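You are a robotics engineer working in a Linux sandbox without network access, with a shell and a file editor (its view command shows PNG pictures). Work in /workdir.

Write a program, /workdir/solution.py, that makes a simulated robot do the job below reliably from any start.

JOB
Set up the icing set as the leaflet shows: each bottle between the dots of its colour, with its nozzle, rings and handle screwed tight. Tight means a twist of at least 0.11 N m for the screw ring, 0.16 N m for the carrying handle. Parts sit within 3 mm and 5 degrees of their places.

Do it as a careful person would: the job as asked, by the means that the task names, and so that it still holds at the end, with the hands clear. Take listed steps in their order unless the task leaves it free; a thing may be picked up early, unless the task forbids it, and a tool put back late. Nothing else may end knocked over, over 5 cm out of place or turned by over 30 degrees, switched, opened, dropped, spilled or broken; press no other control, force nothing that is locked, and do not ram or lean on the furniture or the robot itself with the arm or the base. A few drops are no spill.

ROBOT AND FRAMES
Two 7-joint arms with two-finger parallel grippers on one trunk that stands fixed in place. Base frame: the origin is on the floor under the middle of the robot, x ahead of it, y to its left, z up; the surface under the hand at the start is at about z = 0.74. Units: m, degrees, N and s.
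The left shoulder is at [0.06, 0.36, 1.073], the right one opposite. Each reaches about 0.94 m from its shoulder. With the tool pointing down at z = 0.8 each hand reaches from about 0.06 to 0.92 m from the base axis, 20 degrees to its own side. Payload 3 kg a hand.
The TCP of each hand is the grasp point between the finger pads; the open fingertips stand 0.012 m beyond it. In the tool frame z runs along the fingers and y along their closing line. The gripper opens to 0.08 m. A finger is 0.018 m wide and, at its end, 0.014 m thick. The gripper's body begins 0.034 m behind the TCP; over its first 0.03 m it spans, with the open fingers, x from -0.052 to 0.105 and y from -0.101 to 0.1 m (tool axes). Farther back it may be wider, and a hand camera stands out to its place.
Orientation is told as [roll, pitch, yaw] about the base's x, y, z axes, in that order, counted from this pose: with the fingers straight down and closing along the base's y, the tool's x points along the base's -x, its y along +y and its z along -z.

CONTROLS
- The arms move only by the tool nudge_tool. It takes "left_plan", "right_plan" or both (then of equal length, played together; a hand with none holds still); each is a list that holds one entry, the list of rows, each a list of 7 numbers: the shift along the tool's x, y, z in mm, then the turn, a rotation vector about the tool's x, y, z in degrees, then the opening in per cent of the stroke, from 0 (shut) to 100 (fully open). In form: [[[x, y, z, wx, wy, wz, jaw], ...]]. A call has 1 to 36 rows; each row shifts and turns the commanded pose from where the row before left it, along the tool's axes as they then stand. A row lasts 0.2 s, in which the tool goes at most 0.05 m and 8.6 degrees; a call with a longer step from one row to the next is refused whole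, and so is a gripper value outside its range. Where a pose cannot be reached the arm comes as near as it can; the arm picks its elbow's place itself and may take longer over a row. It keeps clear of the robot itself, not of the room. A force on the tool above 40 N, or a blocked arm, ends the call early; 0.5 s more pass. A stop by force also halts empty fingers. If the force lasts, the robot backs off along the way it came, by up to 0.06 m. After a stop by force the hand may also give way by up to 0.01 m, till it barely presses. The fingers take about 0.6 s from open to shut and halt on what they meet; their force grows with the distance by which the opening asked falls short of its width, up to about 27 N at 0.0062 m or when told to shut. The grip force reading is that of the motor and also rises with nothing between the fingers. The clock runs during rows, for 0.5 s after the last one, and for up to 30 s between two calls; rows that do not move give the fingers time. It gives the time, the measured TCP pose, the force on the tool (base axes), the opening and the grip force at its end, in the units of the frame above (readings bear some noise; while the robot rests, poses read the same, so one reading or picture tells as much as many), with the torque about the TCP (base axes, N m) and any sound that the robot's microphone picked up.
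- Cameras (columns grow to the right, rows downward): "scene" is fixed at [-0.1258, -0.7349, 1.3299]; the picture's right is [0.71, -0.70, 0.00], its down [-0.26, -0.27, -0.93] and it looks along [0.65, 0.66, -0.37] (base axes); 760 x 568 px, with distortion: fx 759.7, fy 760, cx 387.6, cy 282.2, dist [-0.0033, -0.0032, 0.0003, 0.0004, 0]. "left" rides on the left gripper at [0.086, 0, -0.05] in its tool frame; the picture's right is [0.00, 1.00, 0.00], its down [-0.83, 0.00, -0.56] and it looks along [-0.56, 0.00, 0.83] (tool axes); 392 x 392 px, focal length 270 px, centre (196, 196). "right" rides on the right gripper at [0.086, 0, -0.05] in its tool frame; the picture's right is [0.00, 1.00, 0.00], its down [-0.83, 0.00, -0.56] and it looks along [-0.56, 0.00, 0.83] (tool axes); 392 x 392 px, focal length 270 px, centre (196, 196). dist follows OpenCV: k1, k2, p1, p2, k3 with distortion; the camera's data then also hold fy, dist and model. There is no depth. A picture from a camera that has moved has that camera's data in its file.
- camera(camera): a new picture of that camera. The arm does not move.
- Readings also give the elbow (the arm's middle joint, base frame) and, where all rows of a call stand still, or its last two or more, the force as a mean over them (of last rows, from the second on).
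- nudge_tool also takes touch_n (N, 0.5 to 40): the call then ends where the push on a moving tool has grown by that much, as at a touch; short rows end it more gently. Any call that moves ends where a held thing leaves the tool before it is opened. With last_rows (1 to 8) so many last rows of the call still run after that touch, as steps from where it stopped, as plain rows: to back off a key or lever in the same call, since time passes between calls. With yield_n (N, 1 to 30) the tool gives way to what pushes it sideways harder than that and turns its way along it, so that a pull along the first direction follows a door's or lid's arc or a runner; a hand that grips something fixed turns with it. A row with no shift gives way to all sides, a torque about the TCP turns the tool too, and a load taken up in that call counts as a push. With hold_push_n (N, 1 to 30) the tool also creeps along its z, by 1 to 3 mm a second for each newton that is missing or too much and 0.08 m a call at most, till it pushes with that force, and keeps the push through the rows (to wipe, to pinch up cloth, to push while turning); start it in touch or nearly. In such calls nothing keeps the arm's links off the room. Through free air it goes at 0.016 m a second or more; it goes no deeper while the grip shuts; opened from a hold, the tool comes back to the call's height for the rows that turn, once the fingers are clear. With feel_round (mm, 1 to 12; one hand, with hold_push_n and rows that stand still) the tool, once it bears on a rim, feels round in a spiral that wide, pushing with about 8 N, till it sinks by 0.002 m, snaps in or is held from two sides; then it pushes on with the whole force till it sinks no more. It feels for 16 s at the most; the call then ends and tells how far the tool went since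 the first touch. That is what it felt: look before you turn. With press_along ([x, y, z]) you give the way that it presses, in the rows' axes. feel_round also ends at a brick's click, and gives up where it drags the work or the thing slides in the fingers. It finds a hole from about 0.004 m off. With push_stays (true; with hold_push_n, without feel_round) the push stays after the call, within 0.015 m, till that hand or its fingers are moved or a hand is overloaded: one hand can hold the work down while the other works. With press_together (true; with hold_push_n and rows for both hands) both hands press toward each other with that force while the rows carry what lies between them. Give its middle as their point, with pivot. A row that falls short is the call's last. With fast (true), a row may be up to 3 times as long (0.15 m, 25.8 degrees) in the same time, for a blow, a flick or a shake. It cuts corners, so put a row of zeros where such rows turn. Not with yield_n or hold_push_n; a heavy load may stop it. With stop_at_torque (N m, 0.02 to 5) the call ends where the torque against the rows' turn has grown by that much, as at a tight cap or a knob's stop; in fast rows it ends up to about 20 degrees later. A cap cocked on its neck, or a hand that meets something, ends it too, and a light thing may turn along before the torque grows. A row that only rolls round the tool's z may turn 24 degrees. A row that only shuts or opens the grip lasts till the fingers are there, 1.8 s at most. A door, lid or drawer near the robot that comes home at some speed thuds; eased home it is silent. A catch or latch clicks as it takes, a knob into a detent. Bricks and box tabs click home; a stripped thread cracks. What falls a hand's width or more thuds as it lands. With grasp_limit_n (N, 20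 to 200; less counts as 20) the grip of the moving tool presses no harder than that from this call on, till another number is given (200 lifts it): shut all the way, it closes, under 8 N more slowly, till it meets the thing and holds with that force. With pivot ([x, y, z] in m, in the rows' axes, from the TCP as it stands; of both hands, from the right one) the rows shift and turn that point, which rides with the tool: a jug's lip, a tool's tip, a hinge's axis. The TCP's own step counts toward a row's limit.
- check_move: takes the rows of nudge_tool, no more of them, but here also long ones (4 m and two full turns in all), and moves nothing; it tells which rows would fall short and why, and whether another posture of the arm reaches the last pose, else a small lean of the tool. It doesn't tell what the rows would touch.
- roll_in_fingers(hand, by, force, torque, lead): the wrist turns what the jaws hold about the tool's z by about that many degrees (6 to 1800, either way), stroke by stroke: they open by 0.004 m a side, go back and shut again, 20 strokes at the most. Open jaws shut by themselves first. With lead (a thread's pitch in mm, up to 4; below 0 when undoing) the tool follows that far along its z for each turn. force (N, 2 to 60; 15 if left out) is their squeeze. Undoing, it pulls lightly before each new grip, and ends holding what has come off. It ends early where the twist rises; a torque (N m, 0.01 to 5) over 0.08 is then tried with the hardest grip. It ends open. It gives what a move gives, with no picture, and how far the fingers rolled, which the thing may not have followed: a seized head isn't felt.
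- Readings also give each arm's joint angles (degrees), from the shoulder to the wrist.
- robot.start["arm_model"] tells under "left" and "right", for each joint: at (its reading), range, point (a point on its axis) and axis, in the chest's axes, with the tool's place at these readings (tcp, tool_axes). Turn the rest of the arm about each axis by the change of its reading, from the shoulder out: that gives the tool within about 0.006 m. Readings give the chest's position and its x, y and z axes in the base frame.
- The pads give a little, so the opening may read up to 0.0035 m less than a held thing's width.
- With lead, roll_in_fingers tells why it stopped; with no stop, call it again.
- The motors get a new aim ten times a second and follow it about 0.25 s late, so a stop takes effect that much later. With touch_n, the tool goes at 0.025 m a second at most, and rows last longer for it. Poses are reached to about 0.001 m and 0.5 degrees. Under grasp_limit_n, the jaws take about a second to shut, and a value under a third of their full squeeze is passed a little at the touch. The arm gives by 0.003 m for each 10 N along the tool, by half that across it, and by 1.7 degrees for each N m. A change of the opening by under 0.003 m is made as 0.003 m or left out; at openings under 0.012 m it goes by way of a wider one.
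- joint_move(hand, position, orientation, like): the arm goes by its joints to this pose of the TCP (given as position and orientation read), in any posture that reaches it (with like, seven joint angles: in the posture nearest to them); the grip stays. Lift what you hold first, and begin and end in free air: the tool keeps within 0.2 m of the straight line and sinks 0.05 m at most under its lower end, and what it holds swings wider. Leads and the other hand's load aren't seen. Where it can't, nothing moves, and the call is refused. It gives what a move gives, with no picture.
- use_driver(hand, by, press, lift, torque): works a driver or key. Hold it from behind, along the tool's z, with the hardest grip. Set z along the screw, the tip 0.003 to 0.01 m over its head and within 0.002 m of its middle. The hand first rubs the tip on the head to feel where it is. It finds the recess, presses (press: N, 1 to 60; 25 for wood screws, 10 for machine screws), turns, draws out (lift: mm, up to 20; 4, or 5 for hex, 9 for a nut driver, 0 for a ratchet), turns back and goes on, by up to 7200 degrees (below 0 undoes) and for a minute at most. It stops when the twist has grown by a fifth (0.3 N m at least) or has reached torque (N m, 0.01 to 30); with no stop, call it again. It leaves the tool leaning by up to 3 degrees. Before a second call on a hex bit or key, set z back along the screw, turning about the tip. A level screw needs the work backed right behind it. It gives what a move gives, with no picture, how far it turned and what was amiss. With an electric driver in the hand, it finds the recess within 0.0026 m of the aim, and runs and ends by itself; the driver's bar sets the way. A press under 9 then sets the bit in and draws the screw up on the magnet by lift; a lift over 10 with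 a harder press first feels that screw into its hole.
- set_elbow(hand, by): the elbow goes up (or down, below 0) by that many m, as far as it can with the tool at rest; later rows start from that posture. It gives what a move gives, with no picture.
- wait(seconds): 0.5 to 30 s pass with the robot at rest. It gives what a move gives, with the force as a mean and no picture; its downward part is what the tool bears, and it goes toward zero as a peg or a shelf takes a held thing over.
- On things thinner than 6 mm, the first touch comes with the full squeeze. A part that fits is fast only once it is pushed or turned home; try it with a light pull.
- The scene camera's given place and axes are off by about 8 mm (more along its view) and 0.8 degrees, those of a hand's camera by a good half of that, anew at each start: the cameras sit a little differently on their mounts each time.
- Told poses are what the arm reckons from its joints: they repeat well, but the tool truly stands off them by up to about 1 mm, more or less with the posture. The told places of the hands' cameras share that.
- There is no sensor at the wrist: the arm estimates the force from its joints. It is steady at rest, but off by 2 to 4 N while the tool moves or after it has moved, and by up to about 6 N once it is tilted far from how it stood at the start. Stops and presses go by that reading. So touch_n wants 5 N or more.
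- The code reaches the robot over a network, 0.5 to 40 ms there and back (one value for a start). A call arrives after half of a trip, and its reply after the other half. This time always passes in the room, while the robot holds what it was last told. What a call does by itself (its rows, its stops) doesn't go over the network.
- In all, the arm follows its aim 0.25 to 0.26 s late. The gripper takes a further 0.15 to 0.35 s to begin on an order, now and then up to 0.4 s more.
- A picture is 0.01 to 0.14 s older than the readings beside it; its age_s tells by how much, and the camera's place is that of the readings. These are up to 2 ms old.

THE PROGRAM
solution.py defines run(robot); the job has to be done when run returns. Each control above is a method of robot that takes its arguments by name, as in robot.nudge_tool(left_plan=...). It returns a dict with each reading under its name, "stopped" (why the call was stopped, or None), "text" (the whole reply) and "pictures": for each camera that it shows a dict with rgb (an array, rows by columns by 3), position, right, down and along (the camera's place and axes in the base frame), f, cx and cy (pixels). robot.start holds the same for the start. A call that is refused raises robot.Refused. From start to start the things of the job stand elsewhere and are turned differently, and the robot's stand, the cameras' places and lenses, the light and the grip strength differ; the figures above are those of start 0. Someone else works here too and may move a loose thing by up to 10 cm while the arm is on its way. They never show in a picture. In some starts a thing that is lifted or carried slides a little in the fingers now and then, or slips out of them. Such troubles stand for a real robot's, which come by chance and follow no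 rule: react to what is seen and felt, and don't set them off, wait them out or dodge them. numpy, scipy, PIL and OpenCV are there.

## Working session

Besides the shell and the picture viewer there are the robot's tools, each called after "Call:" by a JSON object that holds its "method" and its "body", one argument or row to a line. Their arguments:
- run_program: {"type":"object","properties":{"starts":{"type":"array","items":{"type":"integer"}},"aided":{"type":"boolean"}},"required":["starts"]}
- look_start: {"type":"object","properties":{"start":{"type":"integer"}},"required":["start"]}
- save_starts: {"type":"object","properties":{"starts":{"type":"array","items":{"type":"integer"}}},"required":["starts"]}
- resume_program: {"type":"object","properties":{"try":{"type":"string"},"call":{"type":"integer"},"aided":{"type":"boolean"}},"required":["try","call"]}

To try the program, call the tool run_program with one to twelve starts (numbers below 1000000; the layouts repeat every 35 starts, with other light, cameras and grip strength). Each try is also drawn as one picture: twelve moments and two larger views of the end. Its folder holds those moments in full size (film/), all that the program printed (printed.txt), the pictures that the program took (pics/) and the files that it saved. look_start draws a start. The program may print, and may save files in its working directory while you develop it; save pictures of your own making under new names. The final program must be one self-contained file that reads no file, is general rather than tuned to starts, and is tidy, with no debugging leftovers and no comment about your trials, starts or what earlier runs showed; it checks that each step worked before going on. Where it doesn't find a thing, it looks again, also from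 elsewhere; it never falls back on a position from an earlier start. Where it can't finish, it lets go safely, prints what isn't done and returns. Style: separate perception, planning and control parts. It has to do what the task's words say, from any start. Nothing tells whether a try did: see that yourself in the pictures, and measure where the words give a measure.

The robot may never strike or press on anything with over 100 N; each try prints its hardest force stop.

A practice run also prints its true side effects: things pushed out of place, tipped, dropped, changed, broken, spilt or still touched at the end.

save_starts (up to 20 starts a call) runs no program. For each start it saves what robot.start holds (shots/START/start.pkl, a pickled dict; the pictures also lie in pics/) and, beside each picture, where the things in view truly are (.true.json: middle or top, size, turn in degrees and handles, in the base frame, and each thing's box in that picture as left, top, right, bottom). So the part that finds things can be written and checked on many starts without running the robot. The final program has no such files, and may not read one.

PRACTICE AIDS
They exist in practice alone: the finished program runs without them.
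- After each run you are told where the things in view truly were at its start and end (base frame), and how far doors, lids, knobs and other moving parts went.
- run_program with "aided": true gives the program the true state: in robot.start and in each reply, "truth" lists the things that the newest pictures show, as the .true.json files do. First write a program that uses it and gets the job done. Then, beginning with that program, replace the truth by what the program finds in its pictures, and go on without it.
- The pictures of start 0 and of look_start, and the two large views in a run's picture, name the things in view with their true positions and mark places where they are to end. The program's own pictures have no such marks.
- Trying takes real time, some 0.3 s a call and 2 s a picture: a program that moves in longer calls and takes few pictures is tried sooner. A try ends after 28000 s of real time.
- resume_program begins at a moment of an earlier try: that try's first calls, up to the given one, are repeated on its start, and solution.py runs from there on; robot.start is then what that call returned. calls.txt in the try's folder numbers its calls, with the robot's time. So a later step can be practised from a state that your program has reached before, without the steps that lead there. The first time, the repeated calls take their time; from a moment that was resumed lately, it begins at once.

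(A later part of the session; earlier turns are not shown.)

```bash
cd /workdir && cat src/p3_fit.py src/p4_caddy.py
```

```text
def edge_candidates(view, uv, normals, reach):
    """Offsets and strengths of the three clearest edges along each normal."""
    steps = np.arange(-reach - 0.5, reach + 0.6, 0.5)
    tangents = normals[:, ::-1] * vec(-1, 1)
    grid = (uv[:, None, None] + normals[:, None, None] * steps[:, None, None]
            + tangents[:, None, None] * vec(-1, 0, 1)[:, None])
    gx, gy = sample(view.gx, grid).mean(2), sample(view.gy, grid).mean(2)
    across, along = (np.linalg.norm(gx * d[:, :1, None] + gy * d[:, 1:, None], axis=2) for d in (normals, tangents))
    across = ndimage.gaussian_filter1d(across, 1.0, axis=1, mode="nearest")
    left, middle, right = across[:, :-2], across[:, 1:-1], across[:, 2:]
    clear = np.maximum(middle - along[:, 1:-1], 0) * (middle > left) * (middle >= right)
    offsets = steps[1:-1] + 0.25 * (right - left) / np.maximum(2 * middle - left - right, 1e-6)
    best = np.argsort(-clear, axis=1)[:, :3]
    clear = np.take_along_axis(clear, best, 1)
    return np.take_along_axis(offsets, best, 1), clear / (clear + 0.04) * (clear > 0.008)


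class Fit:
    """A pose found from pictures, with the share of its outline that edges confirm and the share in view."""

    def __init__(self, pose, support, seen):
        self.pose, self.support, self.seen = pose, support, seen


def fit_outline(shape, start, views, spread, reach=4.0, pivot=None, axes=np.eye(3), floor=0.0, held=False):
    """Moves a shape until its outline lies on the pictures' edges.

    spread holds how far it may shift along (m) and turn about (degrees) the given axes; edges below floor are
    taken as hidden.
    """
    scale = np.r_[spread[:3], np.radians(spread[3:])]
    middle = start @ vec(0, 0, shape.height / 2) if pivot is None else pivot

    def posed(x):
        R = Rotation.from_rotvec(axes @ (x[3:] * scale[3:])).as_matrix()
        return Pose(middle + axes @ (x[:3] * scale[:3]) + R @ (start.p - middle), R @ start.R)

    x = np.zeros(6)
    support = seen = 0.0
    for width in (reach, max(reach / 2, 2.0), 2.0):
        pose, slopes, offsets, strengths, total = posed(x), [], [], [], 0
        for view in views:
            points, normals = shape.outline(pose, view)
            above = (start @ points)[:, 2] > floor
            points, normals = points[above], normals[above]
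            uv = view.project(pose @ points)
            keep = ((uv > 2) & (uv < view.rgb.shape[0] - 3)).all(1) if held else view.sees(uv)
            total += len(keep)
            if keep.sum() < 5:
                continue
            points, normals, uv = points[keep], normals[keep], uv[keep]
            slopes.append(np.array([((view.project(posed(x + d) @ points) - uv) * normals).sum(1) / 0.01
                                    for d in np.eye(6) * 0.01]).T)
            offset, strength = edge_candidates(view, uv, normals, width)
            offsets.append(offset)
            strengths.append(strength)
        if not slopes:
            return Fit(start, 0.0, 0.0)
        J, offset, strength = np.vstack(slopes), np.vstack(offsets), np.vstack(strengths)
        step = np.zeros(6)
        for sigma in np.geomspace(width * 0.6, 0.6, 8):
            miss = offset - (J @ step)[:, None]
            weight = strength * np.exp(-0.5 * (miss / sigma) ** 2)
            weight /= weight.sum(1, keepdims=True) + 0.15
            trust = 0.5 / (sigma + 0.4) ** 2
            step = np.linalg.solve(trust * J.T @ (J * weight.sum(1)[:, None]) + np.eye(6),
                                   trust * J.T @ (weight * offset).sum(1) - x)
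        x = x + step
        miss = offset - (J @ step)[:, None]
        support = (np.minimum(strength / 0.45, 1) * np.exp(-0.5 * (miss / 0.9) ** 2)).max(1).mean()
        seen = len(J) / total
    return Fit(posed(x), support, seen)


def table_grid(z, step, x=(0.28, 0.98), y=(-0.56, 0.72)):
    xs, ys = np.meshgrid(np.arange(*x, step), np.arange(*y, step), indexing="ij")
    return np.dstack([xs, ys, np.full_like(xs, z)])


def masked_mean(values, mask, kernel):
    """Local mean of a map over the cells that were seen, and the share of the kernel that was seen."""
    kernel = kernel.astype(np.float32) / kernel.sum()
    total, share = (cv2.filter2D(m.astype(np.float32), -1, kernel, borderType=cv2.BORDER_CONSTANT)
                    for m in (values * mask, mask))
    return total / np.maximum(share, 1e-3), share


def caddy_dots(caddy):
    """The six dots on the caddy's top, in pairs in the order of COLOURS."""
    return caddy @ np.array([DOT_CIRCLE * heading(120 * k + side * DOT_SPREAD) + DOT_HEIGHT * UP
                             for k in range(3) for side in (-1, 1)])


def match_dots(view, caddy, turns, reach):
    """The placement near a guess at which the six dots show their colours best, and its score."""
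    offsets = np.arange(-reach, reach + 1e-6, 0.002)
    shifts = np.array([[a, b, 0] for a in offsets for b in offsets])
    best = (caddy, -1.0)
    for angle in turns:
        trial = Pose(caddy.p, turn(UP, angle) @ caddy.R)
        dots = (caddy_dots(trial) + shifts[:, None])[:, :, None]
        step = (sample(view.tone, view.project(dots + circle(0.003, 0, 5))).mean(2)
                - np.median(sample(view.tone, view.project(dots + circle(0.011, 0, 9))), 2))
        shown = np.c_[step[:, :2, 1] / 0.3, -step[:, 2:4, 1] / 0.2, -step[:, 4:, 0] / 0.7]
        score = (np.clip(shown, -0.5, 1) * view.sees(view.project(dots[:, :, 0]))).mean(1)
        if score.max() > best[1]:
            best = (trial.shifted(shifts[score.argmax()]), score.max())
    return best


def find_caddy(views):
    """Looks for a pale disc of the caddy's size that carries the six dots."""
    grid = table_grid(TABLE + CADDY_HEIGHT, 0.003)
    radius = np.hypot(*np.mgrid[-40:41, -40:41]) * 0.003 - CADDY_RADIUS
    best = (None, 0.45)
    for view in views:
        uv = view.project(grid)
        tone, seen = sample(view.tone, uv), view.sees(uv)
        pale = np.clip((tone[..., 1] + tone[..., 2]) / 0.3, 0, 1) * (tone[..., 0] > -0.4)
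        inner, _ = masked_mean(pale, seen, (radius < 0) & (radius > -0.015))
        outer, share = masked_mean(pale, seen, (radius > 0) & (radius < 0.015))
        score = (inner - outer) * (share > 0.5)
        if score.max() > 0.25:
            centre = grid.reshape(-1, 3)[score.argmax()]
            found = match_dots(view, Pose(vec(*centre[:2], TABLE)), np.arange(0, 360, 4), 0.006)
            best = max(best, found, key=lambda f: f[1])
    return best[0]


def dot_centres(view, caddy):
    """Sub-pixel picture positions of those dots that show whole, by index."""
    radii, ring = np.arange(0.003, 0.0101, 0.0002), circle(1, 0)
    design = np.c_[np.ones(len(ring)), ring[:, :2]]
    found = {}
    for index, dot in enumerate(caddy_dots(caddy)):
        if not view.sees(view.project(dot + 0.009 * ring)).all():
            continue
        for _ in range(4):
            spokes = sample(view.rgb, view.project(dot + ring[:, None] * radii[:, None]))
            outside = spokes[:, -4:].mean(1)[:, None]
            contrast = spokes[:, :3].mean((0, 1)) - outside
            share = ((spokes - outside) * contrast).sum(2) / ((contrast ** 2).sum(2) + 1)
            extent = np.clip(share, -0.1, 1.1).sum(1) * 0.0002 + 0.0029
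            weight = np.ones(len(ring))
            for _ in range(6):
                x = np.linalg.lstsq(design * weight[:, None], extent * weight, rcond=None)[0]
                weight = 1 / np.hypot(1, (design @ x - extent) / 0.0003)
            dot = dot + vec(x[1], x[2], 0)
        if abs(x[0] - DOT_RADIUS) < 0.001 and np.median(np.abs(design @ x - extent)) < 0.0004:
            found[index] = view.project(dot)
    return found


def pad_corners(view):
    """The outer tip corner of each dark finger pad: its place on the tool and in the picture."""
    offsets = np.arange(-120, 121) * 0.0001
    zs, ys = np.meshgrid(offsets, offsets, indexing="ij")
    corners = []
    for side in (-1, 1):
        corner = (PAD_CORNER + vec(0, view.opening / 2, 0)) * vec(1, side, 1)
        plane = corner + np.dstack([0 * ys, side * ys, zs])
        patch = cv2.GaussianBlur(sample(view.rgb, view.project(view.tool @ plane)).mean(2), (0, 0), 3)
        along_z, along_y = np.gradient(patch)
        side_edge = np.roll(ndimage.uniform_filter1d(along_y, 70, axis=0), 45, 0)
        tip_edge = np.roll(ndimage.uniform_filter1d(along_z, 60, axis=1), 45, 1)
        score = (np.maximum(side_edge, 0) * np.maximum(tip_edge, 0))[80:161, 80:161]
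        if score.max() > 0.3:
            spot = plane[80:161, 80:161].reshape(-1, 3)[score.argmax()]
            corners.append((view.tool @ corner, view.project(view.tool @ spot)))
    return corners


def adjust(views, dots, caddy, mount=None, corners=None):
    """Least squares for the caddy's placement and, where a mount is given, for the camera's mount too."""
    def unpack(x):
        placed = Pose(caddy.p + x[:3], turn(UP, np.degrees(x[3])) @ caddy.R)
        return placed, (None if mount is None else mount + x[4:])

    def residuals(x):
        placed, trial = unpack(x)
        spots = caddy_dots(placed)
        parts = [[(placed.p[2] - TABLE) / 0.002]]
        if trial is None:
            parts.append(x / vec(0.01, 0.01, 0.01, 0.02))
        else:
            parts.append(trial / vec(0.015, 0.015, 0.03, 0.025, 0.025, 0.025))
        for k, view in enumerate(views):
            camera = view.camera if trial is None else view.told @ small_pose(trial)
            parts += [view.project(spots[i], camera) - uv for i, uv in dots[k].items()]
            parts += [0.5 * (view.project(point, camera) - uv) for point, uv in (corners[k] if corners else ())]
        return np.concatenate(parts)

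    result = least_squares(residuals, np.zeros(4 if mount is None else 10), loss="soft_l1", f_scale=0.5, x_scale=1e-3)
    return *unpack(result.x), np.median(np.abs(result.fun))


def calibrate(views, caddy):
    """Finds how the camera sits on its hand from several views of the caddy and of the finger pads."""
    matches = [match_dots(view, caddy, (-3, 0, 3), 0.026) for view in views]
    dots = [dot_centres(view, match) if score > 0.4 else {} for view, (match, score) in zip(views, matches)]
    if sum(len(d) >= 3 for d in dots) < 3:
        return None
    caddy, mount, _ = adjust(views, dots, caddy, np.zeros(6))
    for view in views:
        view.remount(mount)
    dots = [dot_centres(view, caddy) for view in views]
    caddy, mount, error = adjust(views, dots, caddy, mount, [pad_corners(view) for view in views])
    return (mount, caddy) if error < 0.6 else None


def measure_caddy(views, guess):
    """The caddy's placement from its dots near a guess, or None if too few of them show."""
    dots = [dot_centres(view, match_dots(view, guess, (0,), 0.004)[0]) for view in views]
    if len({i for d in dots for i in d}) < 2:
        return None
    caddy, _, error = adjust(views, dots, guess)
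    return caddy if error < 0.8 else None
```

```bash
cd /workdir && cat src/p5_find.py
```

```text
def find_table(views):
    """The outline of the blue table top, as a convex polygon."""
    grid = table_grid(TABLE, 0.006, x=(0.2, 1.2), y=(-0.8, 0.9))
    blue = np.max([sample(view.shows("table"), view.project(grid)) * view.sees(view.project(grid))
                   for view in views], 0) > 0.7
    labels, _ = ndimage.label(ndimage.binary_opening(blue, iterations=3))
    cells = grid[labels == 1 + np.bincount(labels.ravel())[1:].argmax()][:, :2]
    return cells[hull(cells)]


def find_leaflet(views):
    """The middle of the leaflet's foot edge, with x pointing behind it: a pale strip with table before it."""
    step = 0.004
    grid = table_grid(TABLE, step, x=(0.45, 1.05))
    uvs = [view.project(grid) for view in views]
    table, pale = (np.max([sample(view.shows(c), uv) * view.sees(uv) for view, uv in zip(views, uvs)], 0)
                   for c in ("table", "white"))
    evidence = (pale * (1 - table) - table).astype(np.float32)
    cells = np.dstack([*np.mgrid[-64:65, -64:65] * step, np.zeros((129, 129))])
    best = (0.35, None)
    for direction in range(-44, 45, 2):
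        behind, aside, _ = np.moveaxis(cells @ turn(UP, direction), 2, 0)
        board = (behind > 0) & (behind < 0.024) & (abs(aside) < LEAFLET_WIDTH / 2)
        around = (behind > -0.016) & (behind < 0.024) & (abs(aside) < LEAFLET_WIDTH / 2 + 0.03) & ~board
        kernel = (board / board.sum() - around / around.sum()) / 2
        score = cv2.filter2D(evidence, -1, kernel.astype(np.float32), borderType=cv2.BORDER_CONSTANT)
        if score.max() > best[0]:
            best = (score.max(), Pose(grid.reshape(-1, 3)[score.argmax()], turn(UP, direction)))
    return best[1]


class Kind:
    """What a sort of part looks like and how it can come to rest.

    patch holds points of its coloured portion and size that portion's radius; rests holds, for each way of
    resting, the tilt, the height of the patch's middle and the headings that look different.
    """

    def __init__(self, name, shape, patch, size, rests):
        self.name, self.shape, self.patch, self.size, self.rests = name, shape, patch, size, rests
        self.middle = vec(0, 0, patch[:, 2].mean())

    def resting(self, middle, tilt, direction):
        R = turn(UP, direction) @ turn((0, 1, 0), tilt)
        return Pose(middle - R @ self.middle, R)


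KINDS = {kind.name: kind for kind in (
    Kind("bottle", BOTTLE, box((-0.014, 0, 0.014), (-0.014, 0, 0.014), (0.05, 0.06, 0.07)), 0.022,
         [(0, 0.06, range(0, 90, 10)), (90, 0.022, range(0, 360, 10))]),
    Kind("ring", RING, circle(0.0145, 0.008, 12), 0.016,
         [(0, 0.008, (0,)), (180, 0.008, (0,)), (90, 0.0163, range(0, 360, 15))]),
    Kind("nozzle", NOZZLE, np.vstack([circle(0.004, z, 6) for z in (0.012, 0.018, 0.024)]), 0.010,
         [(0, 0.018, (0,)), (106, 0.009, range(0, 360, 15))]),
    Kind("handle", HANDLE, np.vstack([circle(0.009, z, 8) for z in (0.122, 0.128, 0.134)]), 0.015,
         [(0, 0.128, (0,)), (88, 0.016, range(0, 360, 6)), (96, 0.016, range(0, 360, 6))]),
    Kind("rack", RACK, box(np.linspace(-0.1, 0.1, 9), (-0.02, 0.02), (RACK_HEIGHT,)), 0.09,
         [(0, RACK_HEIGHT, range(0, 180, 4))]))}


def colour_share(kind, colour, pose, views):
    uvs = [view.project(pose @ kind.patch) for view in views]
    values = np.concatenate([sample(view.shows(colour), uv)[view.sees(uv)] for view, uv in zip(views, uvs)])
    return values.mean() if len(values) else 0.0


def colour_spots(views, colour, z, size):
    """The places at one height where the views agree on a patch of a colour and size, best first."""
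    step = 0.003
    grid = table_grid(z, step)
    uvs = [view.project(grid) for view in views]
    seen = np.array([view.sees(uv) for view, uv in zip(views, uvs)])
    shown = np.array([sample(view.shows(colour), uv) for view, uv in zip(views, uvs)])
    agreed = ((shown * seen).sum(0) / np.maximum(seen.sum(0), 1)) ** 2
    n = int(size / step) + 1
    radius = np.hypot(*np.mgrid[-2 * n:2 * n + 1, -2 * n:2 * n + 1]) * step / size
    inner, share = masked_mean(agreed, seen.any(0), radius <= 1)
    outer, _ = masked_mean(agreed, seen.any(0), (radius > 1.4) & (radius < 2))
    score = cv2.GaussianBlur((inner - 0.8 * outer) * ramp(share, 0.2, 0.6), (0, 0), 1.0)
    peaks = (score == ndimage.maximum_filter(score, 2 * n + 1)) & (score > 0.05)
    return grid[peaks][np.argsort(-score[peaks])]


def slide_outline(shape, pose, views, reach):
    """Slides a shape level with the table to where its outline runs best along the pictures' edges."""
    step = max(1.2 * min(view.pixel_size(pose.p) for view in views), reach / 12)
    offsets = np.arange(-(reach // step), reach // step + 1) * step
    shifts = np.array([[a, b, 0] for a in offsets for b in offsets])
    total, count = np.zeros(len(shifts)), 30
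    for view in views:
        points, normals = shape.outline(pose, view, 3.0)
        keep = view.sees(view.project(pose @ points))
        if keep.any():
            nx, ny = normals[keep].T
            grain = sample(view.grain, view.project(pose @ points[keep] + shifts[:, None]))
            total += grain[..., 0] @ (nx * nx - ny * ny) + grain[..., 1] @ (2 * nx * ny)
            count += keep.sum()
    return total.max() / count, pose.shifted(shifts[total.argmax()])


def is_upright(pose):
    return pose.axis[2] > 0.97


def share_in_view(shape, pose, view):
    return view.sees(view.project(pose @ shape.points)).mean()


def refit(kind, colour, pose, views, floor=0.0, shape=None, height_slack=0.0007):
    """Fits a part near a known pose and rates the result by its edges and its colour."""
    shape = shape or kind.shape
    views = [view for view in views if share_in_view(shape, pose, view) > 0.25]
    if not views:
        return Fit(pose, 0.0, 0.0)
    if abs(pose.axis[2]) > 0.995:
        spread, axes = vec(0.003, 0.003, height_slack, 0.3, 0.3, 5), np.eye(3)
    else:
        spread, axes = vec(0.003, 0.003, 0.004, 0.1, 4, 5), turn(UP, bearing(pose.axis))
    reach = np.clip(0.003 / min(view.pixel_size(pose.p) for view in views), 3, 7)
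    fit = fit_outline(shape, pose, views, spread, reach, axes=axes, floor=floor)
    fit.support *= ramp(colour_share(kind, colour, fit.pose, views), 0.03, 0.3) * ramp(fit.seen, 0.1, 0.4)
    return fit


def fit_held(part, grip, view):
    """Fits a part in the fingers, allowing for a slide downward or along the fingers."""
    guess = view.tool @ grip
    sag = unit(-UP + view.tool.R[:, 1] * view.tool.R[2, 1])
    fits = [fit_outline(part.kind.shape, guess.shifted(sag * slide), [view], vec(0.001, 0.0006, 0.0015, 0.4, 1.5, 0.7),
                        7.0, view.tool.p, view.tool.R, held=True) for slide in (0, 0.004, 0.008)]
    return max(zip(fits, (0.03, 0, 0)), key=lambda f: f[0].support + f[1])[0]


class Part:
    """One loose thing. pose is None while its place is unknown; seated is set once it is on the caddy."""

    def __init__(self, kind, colour):
        self.kind, self.colour = KINDS[kind], colour
        self.name = f"{colour} {kind}" if kind in ("bottle", "nozzle") else kind
        self.pose, self.seated = None, False

    @property
    def middle(self):
        return self.pose @ self.kind.middle

    def contains(self, point):
        x, y, z = self.pose.inverse() @ point
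        return any(body[:, 2].min() - 0.003 < z < body[:, 2].max() + 0.003 and np.hypot(x, y) < body[:, 1].max() + 0.003
                   for body in self.kind.shape.parts)


class Scene:
    """Where everything is believed to be."""

    FOUND = 0.5

    def __init__(self):
        self.caddy = self.leaflet = self.table = None
        self.rack, self.handle = Part("rack", "wood"), Part("handle", "chocolate")
        self.bottles = {colour: Part("bottle", colour) for colour in COLOURS}
        self.nozzles = {colour: Part("nozzle", NOZZLE_FOR[colour]) for colour in COLOURS}
        self.rings = [Part("ring", "white") for _ in COLOURS]
        self.parts = [*self.bottles.values(), *self.rings, self.handle, *self.nozzles.values()]

    def others(self, part):
        return [other for other in self.parts if other is not part and other.pose is not None]

    def pocket(self, colour):
        angle = 120 * COLOURS.index(colour)
        return self.caddy @ Pose(POCKET_CIRCLE * heading(angle) + POCKET_FLOOR * UP, turn(UP, angle))

    def on_table(self, point, margin=0.0):
        behind, aside, _ = self.leaflet.inverse() @ point
        hidden = behind > -margin and abs(aside) < LEAFLET_WIDTH / 2 + margin
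        return not hidden and depth_inside(self.table, point[None, :2])[0] > margin

    def over_caddy(self, point, margin=0.0):
        return np.linalg.norm((point - self.caddy.p)[:2]) < CADDY_RADIUS + margin

    def over_rack(self, point, margin=0.0):
        if self.rack.pose is None:
            return False
        x, y, _ = self.rack.pose.inverse() @ point
        return abs(x) < 0.110 + margin and abs(y) < 0.028 + margin

    def floor_under(self, point):
        """The height of the surface that a thing at this point would rest on."""
        return TABLE + (CADDY_HEIGHT if self.over_caddy(point) else RACK_HEIGHT if self.over_rack(point) else 0)

    def rack_places(self, part):
        """Poses of a nozzle in the rack's holes, whichever way round the rack stands."""
        if self.rack.pose is None or part.kind.name != "nozzle":
            return []
        return [Pose(self.rack.pose @ vec(way * x, 0, RACK_HEIGHT - SPIGOT)) for x in RACK_HOLES for way in (-1, 1)]

    def candidates(self, part, views, near=None):
        """Fits of a part in some views, best first, leaving out what other parts account for."""
        kind, others = part.kind, self.others(part)

        def possible(point):
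            return (self.on_table(point) and not any(other.contains(point) for other in others)
                    and (near is None or np.linalg.norm((point - near)[:2]) < 0.16))

        trials = [(0.1, [pose]) for pose in self.rack_places(part) if possible(pose @ kind.middle)]
        for floor in (0,) if part is self.rack else (0, RACK_HEIGHT, CADDY_HEIGHT):
            for tilt, height, directions in kind.rests:
                spots = [spot for spot in colour_spots(views, part.colour, TABLE + floor + height, kind.size)[:40]
                         if possible(spot) and (part is self.rack or any(
                             np.isclose(self.floor_under(spot + d), TABLE + floor) for d in circle(0.012, 0, 6)))]
                trials += [(0.0, [kind.resting(spot, tilt, d) for d in directions]) for spot in spots[:4]]
        slid = []
        for bonus, poses in trials:
            seeing = [view for view in views if view.sees(view.project(poses[0] @ kind.patch)).mean() > 0.4]
            if seeing:
                reach = 0.005 if bonus else min(0.6 * kind.size + 0.002, 0.02)
                score, pose = max((slide_outline(kind.shape, p, seeing, reach) for p in poses), key=lambda s: s[0])
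                slid.append((score + bonus, bonus, pose))
        rated = []
        for _, bonus, pose in sorted(slid, key=lambda s: -s[0])[:10]:
            fit = refit(kind, part.colour, pose, views, floor=TABLE + RACK_HEIGHT - 0.001 if bonus else 0.0)
            if possible(fit.pose @ kind.middle):
                rated.append((fit.support + bonus, fit))
        return [fit for _, fit in sorted(rated, key=lambda r: -r[0])]

    def find(self, part, views, near=None):
        """Searches some views for a part and notes its pose if it is there."""
        fits = self.candidates(part, views, near)
        if fits and fits[0].support > self.FOUND:
            part.pose = fits[0].pose
            return True
        return False

    def confirm(self, part, views):
        """Measures a loose part anew where it is believed to be; False if it isn't there."""
        in_hole = part.kind.name == "nozzle" and is_upright(part.pose) and self.over_rack(part.pose.p)
        fit = refit(part.kind, part.colour, part.pose, views, floor=TABLE + RACK_HEIGHT - 0.001 if in_hole else 0.0)
        if fit.support > self.FOUND:
            part.pose = fit.pose
        return fit.support > self.FOUND

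    def read(self, views):
        """Finds the rack and every loose part whose place is unknown."""
        self.find(self.rack, views)
        for part in self.parts:
            if part.pose is None:
                self.find(part, views)
```

```bash
cd /workdir && cat src/p6_plan.py
```

```text
# ----------------------------------------------------------------------------------------------------------------
# Planning
# ----------------------------------------------------------------------------------------------------------------

def shoulder(side):
    return vec(0.06, 0.36 * SIDES[side], 1.073)


def parking_pose(side):
    return Pose(vec(0.34, 0.47 * SIDES[side], 1.08), TOOL_DOWN)


def posture(side, tool):
    """For an arm with its elbow up: distance from shoulder to wrist, and the angles of the last three joints."""
    base, z = shoulder(side), tool.axis
    flange = tool.p - 0.2068 * z
    forearm = unit(flange - base)
    for _ in range(3):
        line = flange - 0.088 * unit(forearm - (forearm @ z) * z) - base
        stretch = np.linalg.norm(line)
        dip = np.arccos(np.clip((stretch ** 2 + 0.3928 ** 2 - 0.3266 ** 2) / (2 * stretch * 0.3928), -1, 1)) + 0.211
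        across = unit(vec(-line[1], line[0], 0))
        forearm = (np.cos(dip) * line + np.sin(dip) * np.cross(across, line)) / stretch
    hinge = unit(np.cross(forearm, z))
    twist = np.degrees(np.arctan2(np.cross(across, hinge) @ forearm, across @ hinge))
    roll = np.degrees(np.arctan2(hinge @ tool.R[:, 0], hinge @ tool.R[:, 1]))
    middle = 45 * SIDES[side]
    return stretch, twist, angle_between(forearm, z), middle + wrap(roll - middle)


def strain(side, tool):
    """How awkward a tool pose is for an arm; infinite where it is out of reach."""
    stretch, twist, bend, roll = posture(side, tool)
    off_middle = abs(roll - 45 * SIDES[side])
    if not (0.2 < stretch < 0.712 and abs(twist) < 125 and 15 < bend < 155 and off_middle < 157):
        return np.inf
    return (2 * ramp(stretch, 0.685, 0.712) ** 2 + ramp(stretch, 0.33, 0.2) + ramp(off_middle, 110, 157)
            + 0.3 * off_middle / 160 + ramp(abs(twist), 60, 125) + ramp(bend, 120, 155) + ramp(bend, 35, 15))


def gripper_blocks(opening):
    """The gripper as boxes (low corner, high corner) in the tool frame; the first two are the fingertips."""
    fingers = [((-0.009, 0, -0.007), (0.009, 0.0145, 0.011)), ((-0.011, 0.008, -0.020), (0.011, 0.028, -0.007)),
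               ((-0.014, 0.016, -0.034), (0.014, 0.042, -0.020))]
    blocks = [np.sort((np.array(f) + vec(0, opening / 2, 0)) * vec(1, side, 1), 0) for f in fingers for side in (-1, 1)]
    return np.array(blocks + [((-0.036, -0.101, -0.11), (0.036, 0.101, -0.034)),
                              ((-0.052, -0.05, -0.11), (0.107, 0.05, -0.034)),
                              ((-0.06, -0.06, -0.27), (0.06, 0.06, -0.11))])


def block_distance(blocks, points):
    """The least signed distance between boxes and points in the boxes' frame."""
    if not len(points):
        return 1.0
    beyond = np.abs(points[:, None] - blocks.mean(1)) - (blocks[:, 1] - blocks[:, 0]) / 2
    return (np.linalg.norm(np.maximum(beyond, 0), axis=2) + np.minimum(beyond.max(2), 0)).min()


class Obstacles:
    """All that one hand has to keep clear of, as points, with the table as a plane."""

    def __init__(self, scene, side, without=None):
        parked = parking_pose("left" if side == "right" else "right").p
        clouds = [parked + circle(0.11, z, 16) for z in np.arange(0, 0.45, 0.04)]
        if scene.caddy is not None:
            clouds.append(scene.caddy @ CADDY.skin)
        clouds += [part.pose @ part.kind.shape.skin for part in scene.others(without) + [scene.rack]
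                   if part.pose is not None]
        if scene.leaflet is not None:
            clouds.append(scene.leaflet @ np.array([[t * LEAFLET_DEPTH, y * LEAFLET_WIDTH, t * LEAFLET_HEIGHT]
                                                    for t in np.linspace(0, 1, 25) for y in np.linspace(-0.5, 0.5, 35)]))
        if scene.table is not None:
            for a, b in zip(scene.table, np.roll(scene.table, -1, 0)):
                if unit(b - a)[0] < -0.9 and a[1] > 0.5:
                    clouds += [np.c_[np.linspace(a, b, int(np.linalg.norm(b - a) / 0.03) + 2, axis=0)] @ np.eye(2, 3)
                               + z * UP for z in np.arange(TABLE, 1.25, 0.03)]
        self.points = np.vstack(clouds)

    def distance(self, pose, blocks, reach=0.05):
        local = (self.points - pose.p) @ pose.R
        close = ((local > blocks[:, 0].min(0) - reach) & (local < blocks[:, 1].max(0) + reach)).all(1)
        return min(block_distance(blocks, local[close]), reach)

    def clearance(self, tool, opening, load=None):
        """The gap between the gripper, with a load (part, grip) if given, and the nearest obstacle."""
        blocks = gripper_blocks(opening)
        lowest = tool.p[2] + (blocks * tool.R[2]).min(1).sum(1) - TABLE
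        gap = min(self.distance(tool, blocks[2:]), self.distance(tool, blocks[:2]) + 0.002,
                  lowest[2:].min() - 0.003, lowest[:2].min() + 0.015 * (lowest[:2].min() > 0.0015))
        if load is not None:
            shape, pose = load[0].kind.shape, tool @ load[1]
            gap = min(gap, self.distance(pose, np.array([(body.min(0), body.max(0)) for body in shape.parts])),
                      (pose @ shape.points)[:, 2].min() - TABLE)
        return gap


class Grasp:
    """A way to hold a part: how high on its axis, at what angle to the axis, and the jaw openings."""

    def __init__(self, height, angle, width, opening):
        self.height, self.angle, self.width, self.opening = height, angle, width, opening

    def tool(self, pose, around):
        """The tool's pose for a part at pose, turned about the part's axis by around."""
        return pose @ Pose(self.height * UP, turn(UP, around) @ turn((0, 1, 0), self.angle) @ TOOL_DOWN)


def both_ways(*angles):
    return sorted({way * angle for angle in angles for way in (-1, 1)})


def grasps_for(part):
    kind, upright = part.kind.name, is_upright(part.pose)
    if kind == "bottle":
        return ([Grasp(0.071, a, 0.0439, 0.057) for a in both_ways(0, 8, 16)] if upright else
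                [Grasp(0.060, a, 0.0439, 0.057) for a in both_ways(72, 80, 90)])
    if kind == "ring":
        return [Grasp(0.015 + abs(a) * 0.0001, a, 0.0332, w) for a in both_ways(0, 8, 16, 24) for w in (0.047, 0.040)]
    if kind == "nozzle":
        return ([Grasp(0.0225 + abs(a) * 0.00008, a, 0.0164, w) for a in both_ways(0, 7, 14, 21, 28)
                 for w in (0.034, 0.025)] if upright else [])
    return ([Grasp(0.131, a, 0.0307, 0.05) for a in both_ways(0, 10, 20, 30)] if upright else
            [Grasp(h, a, 0.009, 0.028) for h in (0.07, 0.085, 0.098) for a in both_ways(72, 81, 90, 99, 108)])


class Move:
    """A planned transfer: the hand, its grasp, the tool's poses for taking and placing, and the part's goal."""

    def __init__(self, cost, side, grasp, take, place, goal):
        self.cost, self.side, self.grasp, self.take, self.place, self.goal = cost, side, grasp, take, place, goal


class Planner:
    HOVER = 0.10

    def __init__(self, scene):
        self.scene = scene

    def stances(self, side, part, pose, grasp, obstacles, most_lean=180):
        """The ways (cost, tool pose) in which a hand can hold a part at a pose and get away again, best first."""
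        own = pose @ part.kind.shape.skin
        options = []
        for around in range(0, 360, 90 if part.kind.name == "bottle" else 10):
            tool = grasp.tool(pose, around)
            lean = angle_between(tool.axis, -UP)
            if lean <= most_lean:
                options.append((max(strain(side, tool), strain(side, tool.backed(self.HOVER)))
                                + 0.03 * min(lean, 30), tool))
        rated = []
        for cost, tool in sorted(options, key=lambda o: o[0]):
            if cost == np.inf or (rated and cost > min(r[0] for r in rated)):
                break
            gap = min(obstacles.clearance(tool.backed(d), grasp.opening) for d in (0, 0.02, 0.05, self.HOVER))
            gap = min(gap, block_distance(gripper_blocks(grasp.opening)[6:], tool.inverse() @ own) + 0.005)
            if gap > 0.002:
                rated.append((cost + 3 * ramp(gap, 0.016, 0.002) ** 2, tool))
        return sorted(rated, key=lambda r: r[0])

    def plan(self, part, goals, sides=SIDES, straight=False):
        """The best transfer of a part to one of some goals (cost, pose); straight keeps the tool on its axis."""
        best = None
        for side in sides:
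            obstacles = Obstacles(self.scene, side, part)
            for grasp in grasps_for(part):
                narrow = 1.0 * (grasp.opening - grasp.width < 0.01)
                if (straight and grasp.angle) or (best and narrow > best.cost):
                    continue
                for taking, take in self.stances(side, part, part.pose, grasp, obstacles, 35)[:1]:
                    for extra, goal in goals:
                        if best and narrow + taking + extra > best.cost:
                            break
                        for placing, place in self.stances(side, part, goal, grasp, obstacles)[:1]:
                            cost = narrow + taking + placing + extra
                            if best is None or cost < best.cost:
                                best = Move(cost, side, grasp, take, place, goal)
        return best

    def free_spots(self, part, count=3):
        """Bare places on the table that both hands reach well, as (cost, point), best first."""
        scene = self.scene
        things = np.vstack([scene.caddy @ CADDY.skin] + [other.pose @ other.kind.shape.skin for other
                                                          in scene.others(part) + [scene.rack] if other.pose is not None])
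        spots = []
        for point in box(np.arange(0.40, 0.66, 0.02), np.arange(-0.16, 0.3, 0.02), (TABLE,)):
            room = np.linalg.norm((things - point)[:, :2], axis=1).min()
            if room > 0.04 and scene.on_table(point, 0.04):
                spots.append((2 * ramp(room, 0.13, 0.04) + 3 * np.linalg.norm(point[:2] - (0.46, 0)), point))
        chosen = []
        for cost, point in sorted(spots, key=lambda s: s[0]):
            if len(chosen) < count and all(np.linalg.norm(point - other) > 0.06 for _, other in chosen):
                chosen.append((cost, point))
        return chosen

    def plan_relay(self, part, sides=SIDES):
        """A transfer to a bare place: standing the part up there if it can, else laying it down handily."""
        spots = self.free_spots(part)
        move = self.plan(part, [(cost, Pose(point)) for cost, point in spots], sides)
        if move or is_upright(part.pose):
            return move
        tilt, height, _ = part.kind.rests[1]
        lying = [(cost, part.kind.resting(point + height * UP, tilt, 180)) for cost, point in spots]
        return self.plan(part, [(cost, pose.shifted(vec(-0.04, 0, 0))) for cost, pose in lying], sides)

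    def viewpoint(self, side, target, distance, swing=0, elevation=65):
        """A tool pose from which the hand's camera looks at a point, as near to the wish as is possible."""
        obstacles = Obstacles(self.scene, side)
        outward = bearing(target - shoulder(side))
        for easing in np.linspace(0, 1, 6):
            for farther in (0, 0.05, 0.1):
                direction = outward + SIDES[side] * swing * (1 - 0.5 * easing)
                steepness = elevation + (40 - elevation) * easing
                R = turn(UP, direction) @ turn((0, 1, 0), steepness + CAMERA_PITCH - 90) @ TOOL_DOWN
                along = R @ vec(-np.sin(np.radians(CAMERA_PITCH)), 0, np.cos(np.radians(CAMERA_PITCH)))
                tool = Pose(target - along * (distance + farther) - R @ CAMERA_PLACE, R)
                if strain(side, tool) < 2 and obstacles.clearance(tool, STROKE) > 0.03:
                    return tool
        return None

    def route(self, side, start, end, opening, load=None):
        """A path of poses from start to end that clears everything, going as low as that allows."""
        obstacles = Obstacles(self.scene, side, load and load[0])
        at_start, at_end = (min(obstacles.clearance(pose, opening, load) - 0.003, 0.022) for pose in (start, end))
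        top = max(start.p[2], end.p[2])
        options = [[start, end]]
        for pull in (0, 0.12):
            for z in np.arange(top, max(top, 1.06) + 0.001, 0.02):
                lifted = [Pose(vec(*pose.p[:2], z), pose.R) for pose in (start, end)]
                via = [pose.shifted(vec(-pull, 0, 0)) for pose in lifted] if pull else []
                options.append([start, lifted[0], *via, lifted[1], end])
        best = (-np.inf, None)
        for corners in options:
            legs = [Leg(side, a, b) for a, b in zip(corners, corners[1:])]
            spare = np.inf
            for pose in (leg.at(t) for leg in legs for t in leg.samples()):
                wanted = min([0.022] + [gap + 0.5 * np.linalg.norm((pose.p - ref.p)[:2])
                                        for gap, ref in ((at_start, start), (at_end, end))])
                spare = min(spare, obstacles.clearance(pose, opening, load) - wanted,
                            max(0.714, posture(side, start)[0]) - posture(side, pose)[0])
                if spare <= best[0]:
                    break
            if spare >= 0:
                return legs
            best = max(best, (spare, legs), key=lambda b: b[0])
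        return best[1]


class Leg:
    """A straight stretch of a path; the tool turns the way round that the wrist's last joint allows."""

    def __init__(self, side, start, end):
        self.start, self.end = start, end
        self.leans = [turn_between(-UP, pose.axis) for pose in (start, end)]
        self.yaws = [bearing(-(Rotation.from_rotvec(-lean).as_matrix() @ pose.R)[:, 0])
                     for lean, pose in zip(self.leans, (start, end))]
        outward = [bearing(pose.backed(0.2).p - shoulder(side)) - posture(side, pose)[3] for pose in (start, end)]
        expected = outward[1] - outward[0]
        self.yaws[1] = self.yaws[0] + expected + wrap(self.yaws[1] - self.yaws[0] - expected)
        self.length = np.linalg.norm(end.p - start.p)
        self.angle = max(self.at(t).gap(self.at(t + 0.1))[1] for t in (0, 0.45, 0.9)) * 10

    def at(self, t):
        lean = Rotation.from_rotvec((1 - t) * self.leans[0] + t * self.leans[1]).as_matrix()
        return Pose((1 - t) * self.start.p + t * self.end.p,
                    lean @ turn(UP, (1 - t) * self.yaws[0] + t * self.yaws[1]) @ TOOL_DOWN)

    def samples(self):
        return np.linspace(0, 1, int(max(self.length / 0.025, self.angle / 12)) + 2)[1:]

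    def rows(self, step, turn_step):
        """Poses one row apart, easing in and out."""
        need = max(self.length / step, self.angle / turn_step)
        if need < 0.3:
            return [self.end] if self.length > 1e-5 or self.angle > 1e-3 else []
        count = np.arange(int(np.ceil(need + 1.4)))
        pace = np.minimum((np.minimum(count, count[::-1]) + 0.5) / 1.3, 1)
        return [self.at(t) for t in np.cumsum(pace) / pace.sum()]
```

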